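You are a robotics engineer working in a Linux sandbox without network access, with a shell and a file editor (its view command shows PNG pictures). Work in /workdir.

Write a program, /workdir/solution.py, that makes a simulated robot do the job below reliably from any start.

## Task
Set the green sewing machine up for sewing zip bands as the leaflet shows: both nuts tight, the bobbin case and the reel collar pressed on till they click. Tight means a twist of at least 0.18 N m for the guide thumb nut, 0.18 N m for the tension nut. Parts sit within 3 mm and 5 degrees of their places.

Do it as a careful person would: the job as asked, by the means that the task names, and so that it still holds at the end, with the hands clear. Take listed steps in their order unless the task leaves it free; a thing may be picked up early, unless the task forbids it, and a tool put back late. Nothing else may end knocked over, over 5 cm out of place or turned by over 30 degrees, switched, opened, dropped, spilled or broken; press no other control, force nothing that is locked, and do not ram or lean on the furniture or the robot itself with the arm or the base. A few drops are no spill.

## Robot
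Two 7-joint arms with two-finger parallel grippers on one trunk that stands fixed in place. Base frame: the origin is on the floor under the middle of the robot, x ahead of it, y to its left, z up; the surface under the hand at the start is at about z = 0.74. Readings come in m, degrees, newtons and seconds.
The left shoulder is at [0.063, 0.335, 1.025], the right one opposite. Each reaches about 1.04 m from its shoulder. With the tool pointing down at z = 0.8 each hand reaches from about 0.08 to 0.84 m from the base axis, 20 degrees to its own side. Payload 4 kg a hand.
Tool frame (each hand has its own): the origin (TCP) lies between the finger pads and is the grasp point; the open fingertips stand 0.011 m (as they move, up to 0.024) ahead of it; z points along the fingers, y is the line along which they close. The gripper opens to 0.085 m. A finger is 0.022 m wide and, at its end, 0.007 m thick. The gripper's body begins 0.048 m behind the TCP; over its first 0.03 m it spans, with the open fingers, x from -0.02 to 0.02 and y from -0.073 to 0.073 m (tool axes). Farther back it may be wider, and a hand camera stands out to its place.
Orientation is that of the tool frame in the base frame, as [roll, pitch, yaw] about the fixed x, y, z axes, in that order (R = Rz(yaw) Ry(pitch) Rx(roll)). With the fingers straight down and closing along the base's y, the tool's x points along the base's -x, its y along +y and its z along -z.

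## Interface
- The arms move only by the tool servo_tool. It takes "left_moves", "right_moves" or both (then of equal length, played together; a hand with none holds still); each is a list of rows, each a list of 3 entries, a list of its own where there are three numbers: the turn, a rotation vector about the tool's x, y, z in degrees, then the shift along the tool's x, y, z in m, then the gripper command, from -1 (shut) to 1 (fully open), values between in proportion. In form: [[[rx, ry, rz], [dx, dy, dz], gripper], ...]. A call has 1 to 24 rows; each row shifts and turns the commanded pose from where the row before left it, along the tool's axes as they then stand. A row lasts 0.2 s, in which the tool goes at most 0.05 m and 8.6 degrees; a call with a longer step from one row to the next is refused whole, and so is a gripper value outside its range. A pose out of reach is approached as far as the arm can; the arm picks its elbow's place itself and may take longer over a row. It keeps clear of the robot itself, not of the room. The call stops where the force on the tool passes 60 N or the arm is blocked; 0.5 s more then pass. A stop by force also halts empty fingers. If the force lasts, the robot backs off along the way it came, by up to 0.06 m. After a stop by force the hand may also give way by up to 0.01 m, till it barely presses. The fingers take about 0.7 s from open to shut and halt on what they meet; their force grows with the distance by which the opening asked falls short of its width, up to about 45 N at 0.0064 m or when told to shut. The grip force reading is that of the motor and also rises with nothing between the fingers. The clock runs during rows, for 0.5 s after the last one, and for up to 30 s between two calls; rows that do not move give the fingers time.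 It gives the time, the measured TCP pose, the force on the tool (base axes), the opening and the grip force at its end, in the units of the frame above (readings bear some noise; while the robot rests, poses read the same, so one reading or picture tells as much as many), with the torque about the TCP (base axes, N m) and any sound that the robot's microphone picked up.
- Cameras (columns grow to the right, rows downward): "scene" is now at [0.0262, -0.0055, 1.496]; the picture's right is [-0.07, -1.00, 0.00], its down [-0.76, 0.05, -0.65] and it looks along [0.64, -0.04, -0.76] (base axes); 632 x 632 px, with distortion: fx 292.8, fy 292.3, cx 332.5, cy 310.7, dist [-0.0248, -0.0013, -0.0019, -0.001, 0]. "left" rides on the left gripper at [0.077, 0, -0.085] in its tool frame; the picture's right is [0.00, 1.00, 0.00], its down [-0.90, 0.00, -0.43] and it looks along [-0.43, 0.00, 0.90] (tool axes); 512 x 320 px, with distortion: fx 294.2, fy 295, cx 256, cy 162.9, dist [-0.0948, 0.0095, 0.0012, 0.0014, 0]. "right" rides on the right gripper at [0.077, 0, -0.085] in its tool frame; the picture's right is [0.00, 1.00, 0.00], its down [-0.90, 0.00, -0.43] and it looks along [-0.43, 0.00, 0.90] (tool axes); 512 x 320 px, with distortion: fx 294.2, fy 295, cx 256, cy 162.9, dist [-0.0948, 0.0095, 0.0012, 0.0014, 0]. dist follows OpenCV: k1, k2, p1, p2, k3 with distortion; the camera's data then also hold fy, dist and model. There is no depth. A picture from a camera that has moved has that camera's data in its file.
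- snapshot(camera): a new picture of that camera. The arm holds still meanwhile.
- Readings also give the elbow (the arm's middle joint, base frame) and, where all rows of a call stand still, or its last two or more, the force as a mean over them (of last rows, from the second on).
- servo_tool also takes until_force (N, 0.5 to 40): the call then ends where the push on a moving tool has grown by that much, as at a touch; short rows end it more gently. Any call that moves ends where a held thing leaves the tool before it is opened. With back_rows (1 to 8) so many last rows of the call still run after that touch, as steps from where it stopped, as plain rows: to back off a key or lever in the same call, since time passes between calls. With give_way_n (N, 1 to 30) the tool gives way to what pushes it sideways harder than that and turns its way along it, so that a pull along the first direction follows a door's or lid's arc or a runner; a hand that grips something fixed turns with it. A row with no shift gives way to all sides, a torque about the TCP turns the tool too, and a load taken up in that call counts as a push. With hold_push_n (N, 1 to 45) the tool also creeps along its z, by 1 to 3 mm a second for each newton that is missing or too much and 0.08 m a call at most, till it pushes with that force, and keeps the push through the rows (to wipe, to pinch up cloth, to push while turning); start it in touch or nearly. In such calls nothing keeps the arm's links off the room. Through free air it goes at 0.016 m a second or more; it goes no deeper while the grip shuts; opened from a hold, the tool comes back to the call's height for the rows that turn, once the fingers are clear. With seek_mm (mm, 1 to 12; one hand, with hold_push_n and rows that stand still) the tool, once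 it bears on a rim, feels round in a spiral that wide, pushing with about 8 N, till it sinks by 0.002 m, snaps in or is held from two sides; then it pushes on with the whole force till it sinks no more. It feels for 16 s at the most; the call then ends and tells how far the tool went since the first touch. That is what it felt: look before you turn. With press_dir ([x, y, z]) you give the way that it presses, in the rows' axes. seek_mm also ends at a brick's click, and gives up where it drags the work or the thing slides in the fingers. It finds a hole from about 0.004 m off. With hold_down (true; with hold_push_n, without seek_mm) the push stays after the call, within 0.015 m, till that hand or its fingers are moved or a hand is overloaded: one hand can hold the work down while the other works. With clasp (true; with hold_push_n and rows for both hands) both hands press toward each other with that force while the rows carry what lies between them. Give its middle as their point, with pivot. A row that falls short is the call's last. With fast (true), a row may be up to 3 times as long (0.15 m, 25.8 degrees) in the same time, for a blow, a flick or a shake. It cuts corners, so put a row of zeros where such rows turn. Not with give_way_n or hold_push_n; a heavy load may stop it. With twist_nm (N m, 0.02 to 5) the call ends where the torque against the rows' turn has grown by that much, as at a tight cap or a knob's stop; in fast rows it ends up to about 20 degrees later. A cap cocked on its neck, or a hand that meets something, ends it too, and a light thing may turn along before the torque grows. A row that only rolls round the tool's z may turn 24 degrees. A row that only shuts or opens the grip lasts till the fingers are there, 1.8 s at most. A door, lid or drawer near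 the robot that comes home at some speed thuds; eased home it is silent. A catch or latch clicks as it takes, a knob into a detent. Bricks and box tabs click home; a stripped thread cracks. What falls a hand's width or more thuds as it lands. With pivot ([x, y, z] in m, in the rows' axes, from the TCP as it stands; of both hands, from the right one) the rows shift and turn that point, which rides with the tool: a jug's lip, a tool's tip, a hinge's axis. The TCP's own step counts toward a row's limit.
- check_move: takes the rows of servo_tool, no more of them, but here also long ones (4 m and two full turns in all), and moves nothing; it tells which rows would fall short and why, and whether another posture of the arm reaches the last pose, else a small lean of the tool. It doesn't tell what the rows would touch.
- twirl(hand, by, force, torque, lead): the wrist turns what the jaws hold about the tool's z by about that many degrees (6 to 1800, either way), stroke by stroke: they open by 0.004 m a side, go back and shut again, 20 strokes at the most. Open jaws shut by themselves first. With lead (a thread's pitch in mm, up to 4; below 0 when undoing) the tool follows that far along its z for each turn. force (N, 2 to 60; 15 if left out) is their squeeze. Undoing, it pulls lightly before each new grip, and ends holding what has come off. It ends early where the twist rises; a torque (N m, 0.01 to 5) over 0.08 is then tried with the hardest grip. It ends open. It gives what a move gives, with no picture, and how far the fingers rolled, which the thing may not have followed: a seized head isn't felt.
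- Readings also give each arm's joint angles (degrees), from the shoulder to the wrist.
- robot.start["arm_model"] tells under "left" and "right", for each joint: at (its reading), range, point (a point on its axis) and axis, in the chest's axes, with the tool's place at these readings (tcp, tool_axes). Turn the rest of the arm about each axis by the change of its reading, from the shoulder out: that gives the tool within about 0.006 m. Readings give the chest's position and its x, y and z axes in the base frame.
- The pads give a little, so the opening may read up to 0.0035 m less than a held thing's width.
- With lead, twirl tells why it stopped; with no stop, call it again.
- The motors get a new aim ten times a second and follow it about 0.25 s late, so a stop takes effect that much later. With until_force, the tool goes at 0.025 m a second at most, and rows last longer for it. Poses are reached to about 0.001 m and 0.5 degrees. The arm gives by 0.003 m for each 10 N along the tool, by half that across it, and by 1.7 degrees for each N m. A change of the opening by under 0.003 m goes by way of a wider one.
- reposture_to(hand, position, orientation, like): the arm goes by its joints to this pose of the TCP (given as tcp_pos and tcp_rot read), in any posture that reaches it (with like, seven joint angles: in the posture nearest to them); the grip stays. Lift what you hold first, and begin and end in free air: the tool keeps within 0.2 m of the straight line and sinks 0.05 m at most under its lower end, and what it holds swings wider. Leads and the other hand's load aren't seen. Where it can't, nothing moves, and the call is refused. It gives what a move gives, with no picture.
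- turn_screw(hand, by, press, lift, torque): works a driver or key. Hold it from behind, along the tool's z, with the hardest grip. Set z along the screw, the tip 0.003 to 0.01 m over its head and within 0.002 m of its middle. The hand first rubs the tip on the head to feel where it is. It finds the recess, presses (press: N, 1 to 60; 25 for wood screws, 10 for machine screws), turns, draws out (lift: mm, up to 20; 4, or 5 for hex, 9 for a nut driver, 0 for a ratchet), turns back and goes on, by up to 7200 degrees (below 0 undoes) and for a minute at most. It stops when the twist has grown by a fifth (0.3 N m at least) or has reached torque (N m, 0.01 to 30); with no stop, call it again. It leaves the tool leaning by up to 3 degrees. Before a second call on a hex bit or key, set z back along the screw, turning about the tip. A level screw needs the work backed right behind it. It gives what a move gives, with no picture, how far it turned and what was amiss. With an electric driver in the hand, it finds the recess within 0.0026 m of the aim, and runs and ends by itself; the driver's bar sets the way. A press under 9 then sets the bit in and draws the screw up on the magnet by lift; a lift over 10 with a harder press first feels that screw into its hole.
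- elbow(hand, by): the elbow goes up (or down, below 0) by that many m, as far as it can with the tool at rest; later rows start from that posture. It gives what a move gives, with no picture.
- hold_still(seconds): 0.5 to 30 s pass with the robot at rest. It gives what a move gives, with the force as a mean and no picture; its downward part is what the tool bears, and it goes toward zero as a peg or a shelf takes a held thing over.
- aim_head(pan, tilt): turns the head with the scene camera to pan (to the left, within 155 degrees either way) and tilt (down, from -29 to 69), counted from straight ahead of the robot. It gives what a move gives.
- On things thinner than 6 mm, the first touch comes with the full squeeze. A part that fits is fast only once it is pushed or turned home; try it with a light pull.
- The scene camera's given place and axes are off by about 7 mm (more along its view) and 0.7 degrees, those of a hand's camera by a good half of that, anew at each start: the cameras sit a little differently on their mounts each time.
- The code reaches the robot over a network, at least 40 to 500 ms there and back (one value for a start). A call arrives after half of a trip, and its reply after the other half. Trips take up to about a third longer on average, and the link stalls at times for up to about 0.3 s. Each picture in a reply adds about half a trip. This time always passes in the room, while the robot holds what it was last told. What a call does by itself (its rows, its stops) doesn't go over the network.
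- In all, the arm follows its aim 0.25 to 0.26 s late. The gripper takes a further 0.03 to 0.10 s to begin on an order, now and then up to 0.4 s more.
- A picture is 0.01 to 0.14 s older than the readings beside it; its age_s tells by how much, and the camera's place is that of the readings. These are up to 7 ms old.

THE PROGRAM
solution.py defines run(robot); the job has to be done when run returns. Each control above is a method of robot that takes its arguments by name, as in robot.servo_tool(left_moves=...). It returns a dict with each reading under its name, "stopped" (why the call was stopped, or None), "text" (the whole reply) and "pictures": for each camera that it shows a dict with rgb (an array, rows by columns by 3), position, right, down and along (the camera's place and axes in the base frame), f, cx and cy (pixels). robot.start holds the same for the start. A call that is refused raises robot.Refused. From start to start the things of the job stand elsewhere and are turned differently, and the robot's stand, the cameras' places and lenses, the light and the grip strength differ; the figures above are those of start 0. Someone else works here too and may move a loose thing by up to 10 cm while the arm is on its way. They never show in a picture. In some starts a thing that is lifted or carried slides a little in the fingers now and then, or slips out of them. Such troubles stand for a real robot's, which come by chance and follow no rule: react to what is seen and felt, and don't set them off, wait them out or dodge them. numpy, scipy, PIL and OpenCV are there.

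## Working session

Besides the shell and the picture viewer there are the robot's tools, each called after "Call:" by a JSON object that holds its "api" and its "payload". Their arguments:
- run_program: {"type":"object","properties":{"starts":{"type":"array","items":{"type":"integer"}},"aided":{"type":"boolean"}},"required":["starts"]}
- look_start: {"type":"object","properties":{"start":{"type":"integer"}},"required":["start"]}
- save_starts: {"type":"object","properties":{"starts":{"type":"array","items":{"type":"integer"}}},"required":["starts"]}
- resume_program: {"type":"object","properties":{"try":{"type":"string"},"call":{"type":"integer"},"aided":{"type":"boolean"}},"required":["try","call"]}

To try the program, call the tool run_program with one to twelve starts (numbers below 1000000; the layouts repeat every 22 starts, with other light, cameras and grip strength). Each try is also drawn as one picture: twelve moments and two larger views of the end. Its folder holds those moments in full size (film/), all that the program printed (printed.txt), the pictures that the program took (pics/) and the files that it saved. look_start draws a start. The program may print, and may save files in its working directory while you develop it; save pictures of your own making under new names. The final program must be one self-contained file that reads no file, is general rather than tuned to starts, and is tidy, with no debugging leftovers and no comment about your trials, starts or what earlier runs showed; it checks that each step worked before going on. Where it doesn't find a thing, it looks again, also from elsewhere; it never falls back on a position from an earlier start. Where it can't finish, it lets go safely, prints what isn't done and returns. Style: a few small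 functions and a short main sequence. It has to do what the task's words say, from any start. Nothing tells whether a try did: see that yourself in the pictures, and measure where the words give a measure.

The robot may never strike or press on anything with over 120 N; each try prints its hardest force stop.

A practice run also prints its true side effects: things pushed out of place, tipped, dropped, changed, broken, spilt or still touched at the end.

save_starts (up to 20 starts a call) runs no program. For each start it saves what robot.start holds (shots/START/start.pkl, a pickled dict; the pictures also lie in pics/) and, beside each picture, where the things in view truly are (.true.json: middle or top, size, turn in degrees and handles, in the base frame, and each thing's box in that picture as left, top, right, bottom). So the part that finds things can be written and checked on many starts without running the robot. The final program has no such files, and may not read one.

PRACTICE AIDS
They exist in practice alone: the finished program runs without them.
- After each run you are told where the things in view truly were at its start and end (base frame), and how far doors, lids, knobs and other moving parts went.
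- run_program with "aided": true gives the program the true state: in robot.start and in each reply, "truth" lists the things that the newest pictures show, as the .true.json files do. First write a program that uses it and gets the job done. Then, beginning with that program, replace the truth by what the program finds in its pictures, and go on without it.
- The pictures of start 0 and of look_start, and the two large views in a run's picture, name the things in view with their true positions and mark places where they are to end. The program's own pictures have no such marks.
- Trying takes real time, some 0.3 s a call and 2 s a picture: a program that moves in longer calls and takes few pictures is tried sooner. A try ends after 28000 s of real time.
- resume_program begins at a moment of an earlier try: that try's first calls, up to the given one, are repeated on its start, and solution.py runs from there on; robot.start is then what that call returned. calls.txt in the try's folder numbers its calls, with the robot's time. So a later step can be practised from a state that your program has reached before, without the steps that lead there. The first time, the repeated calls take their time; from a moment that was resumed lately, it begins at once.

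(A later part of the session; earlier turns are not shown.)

```bash
cd /workdir && wc -l src/*.py dev/hooks.py && cat src/g_handling.py
```

```text
  213 src/a_geometry.py
  241 src/b_camera.py
  351 src/c_parts.py
  251 src/d_arm.py
  124 src/e_bench.py
   92 src/f_stock.py
  254 src/g_handling.py
   75 src/h_main.py
   46 dev/hooks.py
 1647 total


# ---------------------------------------------------------------- planning how to move a part

LEANS = (0, -6, 6, -12, 12, -18, 18, -25, 25, -32, 32)
STEEP = (-45, 45, -55, 55)
LIFT = 45.0


@dataclass
class Stand:
    """A pose of a part at which a hand can grip it or let it go."""
    pose: np.ndarray
    opening: float
    cost: float
    stroke: float = 0.0     # how far the hand can turn a nut from there


@dataclass
class Move:
    arm: Arm
    part: Part
    width: float
    grasp: np.ndarray       # the tool's pose in the part's frame
    source: Stand
    target: Stand


def best_stand(arm, part, poses, grasp, width, solids, rise, spares, turning=False):
    """The pose of the part at which the hand has the most room to come straight down on it, or None."""
    tools = poses @ grasp
    cost = np.degrees(np.arcsin(np.minimum(abs(tools[:, 2, 1]), 1))) / 3
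    for tool in part.failed:
        cost += 15 * ((abs(tools[:, :3, 1] @ tool[:3, 1]) > 0.8) & (length(tools[:, :3, 3] - tool[:3, 3]) < 25))
    able = (abs(tools[:, 2, 1]) < 0.3) & (tools[:, 2, 2] < -0.5) & (arm.joints(tools)[3] > 3)
    able[able] = arm.room(tools[able], width, solids)[0] > 3.3
    heights = np.r_[0, np.linspace(8, rise, int(rise / 12) + 2)]
    swept = (pose() + heights[:, None, None] * (pose(UP) - pose()))[:, None] @ tools[able]
    stands = []
    for spare in spares if able.any() else ():
        gaps, ease = (a.reshape(len(heights), -1) for a in arm.room(swept.reshape(-1, 4, 4), width + spare, solids))
        costs = np.full(len(poses), np.inf)
        costs[able] = np.where((gaps.min(0) > 3.3) & (ease.min(0) > 3), 0, np.inf)
        costs[able] += 12 * ramp(gaps[1:].min(0), 14, 3) ** 2 + 8 * ramp(ease.min(0), 22, 0) ** 2
        costs += cost + (spares[0] - spare) / 2
        strokes = np.zeros(len(poses))
        if turning:
            roomy = able.copy()
            roomy[able] = (gaps[:2].min(0) > 4.8) & (ease[0] > 6)
            strokes = 10.0 * np.cumprod([np.roll(roomy, step) for step in range(len(poses))], axis=0)[1:].sum(0)
            costs += np.where(strokes >= 30, 900 / (strokes + 1), np.inf)
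        best = costs.argmin()
        stands.append(Stand(poses[best], width + spare, costs[best], strokes[best]))
    return min((stand for stand in stands if stand.cost < np.inf), key=lambda stand: stand.cost, default=None)


def plan(bench, part, grasps, targets, rise, turning=False):
    """The easiest move of the part to one of the target poses with one of the grasps, or None."""
    sources, solids, moves = part.twins(part.pose), bench.solids(part), []
    for arm, (width, grasp) in itertools.product(bench.arms, grasps):
        source = best_stand(arm, part, sources, grasp, width, solids, LIFT, (16, 9))
        target = source and best_stand(arm, part, targets, grasp, width, solids, rise, (10, 5), turning)
        if target:
            lean = np.degrees(np.arccos(min(abs(grasp[2, 2]), 1)))
            cost = source.cost + target.cost + lean / 6 + 2 * (arm is not bench.busy) + 3 * (width < part.radius)
            moves.append((cost, Move(arm, part, width, grasp, source, target)))
    for _, move in sorted(moves, key=lambda pair: pair[0])[:4]:
        start, goal = raised(move.source.pose, LIFT) @ move.grasp, raised(move.target.pose, rise) @ move.grasp
        if bench.way(move.arm, start, goal, move.width, move) is not None:
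            return move
    return None


def plan_fitting(bench, part):
    """A move that takes the part straight to its seat, if it stands level and there is one."""
    if tilt(part.pose) > 3:
        return None
    grasps = [(hold.width, hold.grasp(lean)) for hold in part.holds if hold.true for lean in LEANS]
    seat = part.seat
    return plan(bench, part, grasps, part.twins(bench.seat_of(part))[:36], seat.rise + 14, seat.thread > 0)


def free_spots(bench, part):
    """Places on the bare table in front of the machine, the freest first."""
    spots = corners(range(340, 461, 20), range(-160, 161, 20), [TABLE])
    room = np.min([solid.distance(spots + UP * 6) for solid in bench.solids(part)], axis=0)
    room = np.minimum(room, part.size / 2 + 60) - 0.08 * length(spots - [410, 0, TABLE])
    return spots[np.argsort(-room)]


def plan_aside(bench, part):
    """A move that sets the part down in a free place: upright, or on its side if it is upside down."""
    slant = float(tilt(part.pose))
    grasps = [(hold.width, hold.grasp(lean)) for hold in part.holds for lean in STEEP + LEANS * (slant < 55)]
    rests = [pose()]
    if slant > 125:
        grasps = [(hold.width, part.flip @ replace(hold, low=2).grasp(lean)) for hold in part.holds for lean in STEEP]
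        rests = [pose(UP * part.radius, [0, side, 0]) for side in (90, -90)]
    for spot in free_spots(bench, part)[:30:10]:
        targets = np.array([pose(spot, [0, 0, yaw]) @ rest for yaw in range(0, 360, 15) for rest in rests])
        move = plan(bench, part, grasps, targets, LIFT)
        if move:
            return move
    return None


# ---------------------------------------------------------------- handling a part

def in_hand(move):
    """The part's pose as the hand holds it."""
    return move.arm.tool @ inverse(move.grasp)


def check_grip(move):
    if not -4.5 < move.arm.opening - move.width < 2.5:
        raise Lost("the fingers have no proper hold of it")


def grip(bench, move):
    """Comes over the part, makes sure that it is still there, comes down and shuts the fingers on it."""
    arm, part, frame = move.arm, move.part, move.source.pose
    part.failed.append(frame @ move.grasp)
    arm.set_opening(move.source.opening)
    bench.travel(arm, raised(frame, LIFT) @ move.grasp)
    seen, support, _ = fit_part(part, frame, [arm.shoot()], bench.body, [2, 2, 1e-3, 1e-3, 1e-3, 2], (4, 3, 2))
    log('hover', part.name, 'support %.2f' % support, seen[:3, 3] - frame[:3, 3])
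    if support < 0.3 or length(seen[:3, 3] - frame[:3, 3]) > 3:
        raise Trouble("it is no longer where it was seen")
    frame = pose((seen[:3, 3] - frame[:3, 3]) / 2) @ frame
    arm.glide(raised(frame, LIFT) @ move.grasp)
    if arm.lower(LIFT, 3):
        arm.glide(raised(arm.aim, LIFT), 0.3)
        raise Trouble("something is in the way of the fingers")
    part.failed.pop()
    arm.set_opening(move.width - 8)
    off = inverse(frame @ move.grasp) @ arm.tool
    move.grasp = move.grasp @ pose(off[:3, 3] * [1, 0, 1], turn_vector(off[:3, :3]) * [0, 1, 0])
    bench.held = move
    check_grip(move)


def carry(bench, move, height):
    """Lifts the part and brings it to that height over its target."""
    arm = move.arm
    arm.glide(raised(arm.aim, LIFT), 0.3)
    check_grip(move)
    bench.travel(arm, raised(move.target.pose, height) @ move.grasp)
    check_grip(move)


def let_go(bench, move, rise):
    """Opens the fingers and draws them straight up."""
    arm = move.arm
    move.part.pose, bench.held = in_hand(move), None
    arm.set_opening(move.target.opening)
    arm.glide(raised(arm.aim, rise), 0.3)


def set_down(bench, move):
    carry(bench, move, LIFT)
    if not move.arm.lower(LIFT + 12, 2.5):
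        raise Trouble("it does not come down on the table")
    let_go(bench, move, LIFT)


def look_in_hand(move):
    """Sees how the part sits between the fingers now, in case it has slid."""
    arm, part = move.arm, move.part
    shot = arm.shoot()
    frame, support, _ = fit_part(part, in_hand(move), [shot], [], [2, 0.3, 1, 0.3, 3, 0.3], (6, 4, 3, 2, 2), arm.tool[:3, :3])
    slid = (frame[:3, 3] - in_hand(move)[:3, 3]) @ arm.tool[:3, :3]
    log('in hand', part.name, 'support %.2f' % support, slid, 'tilt %.1f' % tilt(frame), 'true', true_offset(shot, part, in_hand(move), arm.tool))


def shortfall(move):
    """How far the held part still is above its seat or, a nut, above the thread."""
    return in_hand(move)[2, 3] - move.target.pose[2, 3] - move.part.seat.thread


def push_home(move):
    """Lowers the part onto its seat, feeling round where it meets a rim, and presses it on if it clicks."""
    arm, seat = move.arm, move.part.seat
    arm.sounds.clear()
    for _ in range(4):
        touched = arm.lower(shortfall(move) + 7, 3)
        log('lowered', touched, 'short %.1f' % shortfall(move), arm.force, set(arm.sounds))
        if not touched:
            raise Trouble("it meets nothing on its seat")
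        if shortfall(move) < 4 and seat.clicks:
            arm.lower(8, 12)
            log('pressed', 'short %.1f' % shortfall(move), arm.force, set(arm.sounds))
        if "snap" in "".join(arm.sounds) if seat.clicks else shortfall(move) < 1.3:
            return check_grip(move)
        arm.seek()
        log('sought', 'short %.1f' % shortfall(move), in_hand(move)[:2, 3] - move.target.pose[:2, 3], arm.reply['stopped'], set(arm.sounds))
    raise Trouble("it does not go onto its seat")


TIGHT = 0.3     # N m


def tighten(move):
    """Screws the held nut down stroke by stroke till it bears the twist."""
    arm, axis, stroke = move.arm, move.target.pose[:3, 3], move.target.stroke
    start, turned = arm.aim, 0.0

    def swung(angle, total):
        return pose(axis - UP * min(total / 360, move.part.seat.thread), [0, 0, -angle]) @ pose(-axis) @ start

    def swing(first, last, **options):
        angles = np.linspace(first, last, int(abs(last - first) / 8) + 2)[1:]
        return arm.play([swung(angle, turned + angle * (last > first)) for angle in angles], **options)

    def twist():
        return (arm.torque + np.cross(arm.tool[:3, 3] - axis, arm.force) / 1000)[2]

    while turned < 360 * (move.part.seat.thread + 4):
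        arm.set_opening(move.width - 4)
        check_grip(move)
        angle = stroke
        if swing(0, stroke, twist_nm=0.1):
            angle = (heading(start @ inverse(arm.tool)) + 20) % 360 - 20
            arm.set_opening(move.width - 8)
            for _ in range(12):
                if angle > stroke:
                    break
                swing(angle, angle + 3)
                angle += 3
                log('   twist %.2f at %.0f' % (twist(), turned + angle))
                if twist() > TIGHT and arm.rest() and twist() > TIGHT - 0.04:
                    if turned + angle < 360 * (move.part.seat.thread - 2.5):
                        raise Trouble("it binds before it is screwed down")
                    return
        turned += angle
        arm.set_opening(move.target.opening)
        swing(angle, 0)
    raise Trouble("it does not get tight")


def fit(bench, move):
    """Carries the part to its seat, makes it fast there, and looks whether it has stayed."""
    arm, part, height = move.arm, move.part, move.part.seat.rise + 14
    carry(bench, move, height)
    look_in_hand(move)
    arm.glide(raised(move.target.pose, height) @ move.grasp)
    push_home(move)
    if part.seat.thread:
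        tighten(move)
    let_go(bench, move, max(height, LIFT))
    part.pose = bench.seat_of(part)
    shot = arm.shoot()
    seen, support, _ = fit_part(part, part.pose, [shot], bench.body, [1, 1, 2, 2, 2, 2])
    log('seated', part.name, 'support %.2f' % support, seen[:3, 3] - part.pose[:3, 3], 'tilt %.1f' % tilt(seen), 'true', true_offset(shot, part, part.pose, pose()))
    part.done = True
```

```bash
cd /workdir && cat src/h_main.py src/f_stock.py dev/hooks.py dev/show.sh
```

```text
# ---------------------------------------------------------------- the job

def recover(bench):
    """After a step that failed: sets down what the hand still holds, or notes where to look for it."""
    move = bench.held
    if not move:
        return
    arm, part = move.arm, move.part
    try:
        check_grip(move)
        spot = free_spots(bench, part)[0]
        rests = np.array([pose(spot, [0, 0, yaw]) @ pose(UP * 0, move.target.pose[:3, :3]) for yaw in range(0, 360, 15)])
        rests[:, 2, 3] -= part.lowest(pose(rotation=move.target.pose[:3, :3]))
        move.target = best_stand(arm, part, rests, move.grasp, move.width, bench.solids(part), LIFT, (10, 5)) or move.target
        arm.glide(raised(arm.aim, max(part.seat.rise + 14 - LIFT, 0) * on_seat(bench, part, in_hand(move))), 0.3)
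        set_down(bench, move)
    except Lost:
        below = in_hand(move)
        let_go(bench, move, LIFT)
        part.pose = None
        part.leads = [pose([*below[:2, 3], ground(below[None, :3, 3], bench.machine)[0]])]
        if length((below - bench.seat_of(part))[:2, 3]) < 8:
            part.leads.insert(0, raised(bench.seat_of(part), part.seat.thread))


def in_the_way(bench, part):
    """The loose parts that lie on or by this part's seat."""
    seated = part.at(bench.seat_of(part))
    loose = [other for other in bench.parts if other is not part and not other.done and other.pose is not None]
    return [other for other in loose
            if min(solid.distance(apply(other.pose, other.rims[:, :3])).min() for solid in seated) < 22]


def install(bench, part):
    """Brings one part onto its seat. Parts in the way, and parts that lie badly, are set down elsewhere first."""
    troubles = []
    for _ in range(14):
        try:
            current = (in_the_way(bench, part) + [part])[0]
            locate(bench, current)
            move = plan_fitting(bench, part) if current is part else None
            step = fit if move else set_down
            move = move or plan_aside(bench, current)
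            if not move:
                raise Trouble("neither hand can get a grip on it")
            log_move(step, move)
            grip(bench, move)
            step(bench, move)
            if part.done:
                return
        except Missing:
            raise
        except Trouble as trouble:
            log('TROUBLE', part.name, trouble)
            troubles.append(trouble)
            recover(bench)
    raise Trouble(f"the {part.name} could not be fitted: {troubles[-1] if troubles else 'it cannot be held as needed'}")


def run(robot):
    bench = Bench(robot)
    try:
        for arm in bench.arms:
            arm.unfold()
        shots = bench.survey()
        bench.find_machine(shots)
        take_stock(bench, shots)
        log_stock(bench, shots)
        for part in bench.parts:
            install(bench, part)
    except (Trouble, robot.Refused) as trouble:
        print(f"Stopped: {trouble}. Not done:", ", ".join(part.name for part in bench.parts if not part.done))
    bench.park()


# ---------------------------------------------------------------- knowing where the parts are

SURE = 0.36


def allot(bench, parts, shots, places):
    """Searches the survey for these parts and shares the places found among them, since some look alike."""
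    found = [(one, row) for row, part in enumerate(parts) for one in sightings(
        part, shots, bench.machine, bench.solids(), places * (2 if part.size < 20 else 1), 3 if part.round else 8)]
    spots, table = [], {}
    for one, row in sorted(found, key=lambda pair: -pair[0].sure):
        part = parts[row]
        middle = part.middle(one.pose)[:2]
        same = [length(middle - spot) < 0.7 * (part.radius + radius) for spot, radius in spots]
        if not any(same):
            spots.append((middle, part.radius))
        table.setdefault((row, (same + [True]).index(True)), one)
    worth = np.zeros((len(parts), len(spots)))
    for index, one in table.items():
        worth[index] = max(one.sure - 0.3, 0)
    for row, part in enumerate(parts):
        part.leads = [one.pose for index, one in table.items() if index[0] == row and one.sure > 0.12][:6]
    for row, column in zip(*linear_sum_assignment(worth, maximize=True)):
        if worth[row, column] > 0.12:
            parts[row].pose = table[row, column].pose


def take_stock(bench, shots):
    """Looks for every part whose place is not known: in the survey, then closely wherever it might be."""
    for places in (4, 12):
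        allot(bench, [part for part in bench.parts if part.pose is None], shots, places)
    for part in sorted(bench.parts, key=lambda part: -part.size):
        if part.pose is None:
            nooks = [bench.machine @ pose([*BAY, 18.5]), bench.seat_of(part)]
            any(inspect(bench, part, lead) for lead in part.leads[:2] + nooks + part.leads[2:])


def inspect(bench, part, guess):
    """Takes two close views of where the part may be and follows what they show.
    Sets its pose and gives the views, if it is there or nearby."""
    for _ in range(3):
        point, others = part.middle(guess), bench.solids(part)
        if any(solid.distance(point) < 0 for solid in others[len(bench.fixed):]) and not on_seat(bench, part, guess):
            break
        arm, distance = bench.arms[int(point[1] < bench.machine[1, 3])], 240 if part.radius > 20 else 180
        shots = [bench.look_at(arm, point, 0, distance=distance)]
        shots.append(bench.look_at(bench.busy, point, 33, distance=distance, avoid=shots))
        if on_seat(bench, part, guess):
            found = [rate(part, guess, shots, bench.body, True)]
        else:
            found = [best_lie(part, [guess], shots, bench.machine)]
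        found += sightings(part, shots, bench.machine, others, 3, 20 if part.round else 14)
        best = max(found, key=lambda one: one.evidence if one.sure > SURE else one.sure - 9)
        near = length(part.middle(best.pose) - point) < 25
        if near and best.sure > SURE - 0.05 * (part.size < 20):
            part.pose = settled(bench, part, best.pose)
            return shots
        if near or best.sure < 0.2:
            break
        guess = best.pose
    part.pose = None
    return None


def on_seat(bench, part, frame):
    offset = frame[:3, 3] - bench.seat_of(part)[:3, 3]
    return length(offset[:2]) < 4 and -4 < offset[2] < part.seat.rise and tilt(frame) < 10


def settled(bench, part, frame):
    """Makes a pose that is nearly level, and nearly at a height where things rest, exactly so."""
    if part.reversible and frame[2, 2] < 0:
        frame = frame @ part.flip
    if tilt(frame) < 3:
        floor = ground(frame[None, :3, 3], bench.machine)[0]
        level = min(np.maximum(floor, TABLE + np.array(LIFTS)), key=lambda z: abs(z - frame[2, 3]))
        if abs(level - frame[2, 3]) < 1.8:
            return pose([*frame[:2, 3], level], [0, 0, heading(frame)])
    return frame


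def locate(bench, part):
    """Gives close views of the part; where it is not where it was, the whole table is searched again."""
    for _ in range(3):
        for guess in [part.pose] if part.pose is not None else part.leads[:2]:
            shots = inspect(bench, part, guess)
            if shots:
                return shots
        take_stock(bench, bench.survey())
    raise Missing(f"the {part.name} is nowhere to be seen")
import pickle, time, traceback
DEBUG={}
np.set_printoptions(suppress=True,precision=1,linewidth=200)
class Log:
    f=None; n=0; truth={}; clock=0
def log(*a):
    if Log.f is None: Log.f=open('log.txt','w')
    print('[%4.0f]'%Log.clock,*a,file=Log.f,flush=True)
_take=Arm.take
def take(self,reply):
    Log.clock=reply.get('clock',Log.clock); self.reply=reply; return _take(self,reply)
Arm.take=take
def shoot(self):
    self.take(self.robot.hold_still(seconds=0.5))
    r=self.robot.snapshot(camera=self.side); p=r['pictures'][self.side]
    s=Shot(p,self.camera,self.tool,self.opening); s.truth=r.get('truth'); s.n=Log.n; Log.n+=1
    pickle.dump(dict({k:v for k,v in p.items() if k!='rgb'},png=cv2.imencode('.png',p['rgb'])[1],side=self.side,tool=self.tool,open=self.opening,truth=s.truth,mount=self.camera.mount,wood=self.camera.wood,clock=Log.clock),open('s%03d.pkl'%s.n,'wb'))
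    return s
Arm.shoot=shoot
def things(shot):
    T=getattr(shot,'truth',None) or []
    return T.get('things',[]) if isinstance(T,dict) else T
def true_offset(shot,part,frame,axes):
    T=[t for t in things(shot) if t['name']==part.name]
    if not T: return None
    t=min(T,key=lambda t:length(np.multiply(t['centre'],1e3)-part.middle(frame)))
    return (np.multiply(t['centre'],1e3)-part.middle(frame))@axes[:3,:3],t['tilt'],None if part.round else round((t['yaw']-heading(frame)+180)%360-180,1)
def log_move(step,m):
    f=lambda s:(m.arm.setting(s.pose@m.grasp).round().astype(int).tolist(),round(s.opening-m.width),round(s.cost,1),s.stroke)
    log('MOVE',step.__name__,m.part.name,m.arm.side,'w',m.width,'lean %.0f'%np.degrees(np.arcsin(m.grasp[2,0])),'tilt %.0f'%tilt(m.part.pose),*f(m.source),'->',*f(m.target))
def log_stock(b,shots):
    class S: truth=[t for s in shots for t in things(s)]
    log('machine',b.machine[:3,3],'misfit %.2f'%DEBUG['misfit'])
    for p in b.parts:
        e=p.pose is not None and true_offset(S,p,p.pose,pose())
        if p.pose is None or (e and length(e[0])>5): log('STOCK',p.name,None if p.pose is None else (p.pose[:3,3],tilt(p.pose),e))
_inspect=inspect
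def inspect(bench,part,guess):
    r=_inspect(bench,part,guess)
    log('inspect',part.name,guess[:3,3].round(),'->',r and (part.pose[:3,3],round(tilt(part.pose)),'sure %.2f'%rate(part,part.pose,r,bench.body,True).sure,'shots',r[0].n,'true',true_offset(r[0],part,part.pose,pose())))
    return r
_run=run
def run(robot):
    try: _run(robot)
    except Exception: log(traceback.format_exc()); raise
    log('END')
#!/bin/bash
# show.sh run start [pattern]
sed 's/array//g; s/np.float64//g; s/stopped in row//; s/the commanded pose is now the measured one//; s/it sank and bears again, or is held from two sides/SANK/; s/[()]//g; s/  */ /g' /workdir/runs/$1_start$2/log.txt | grep -E "${3:-.}" | cut -c1-170
```

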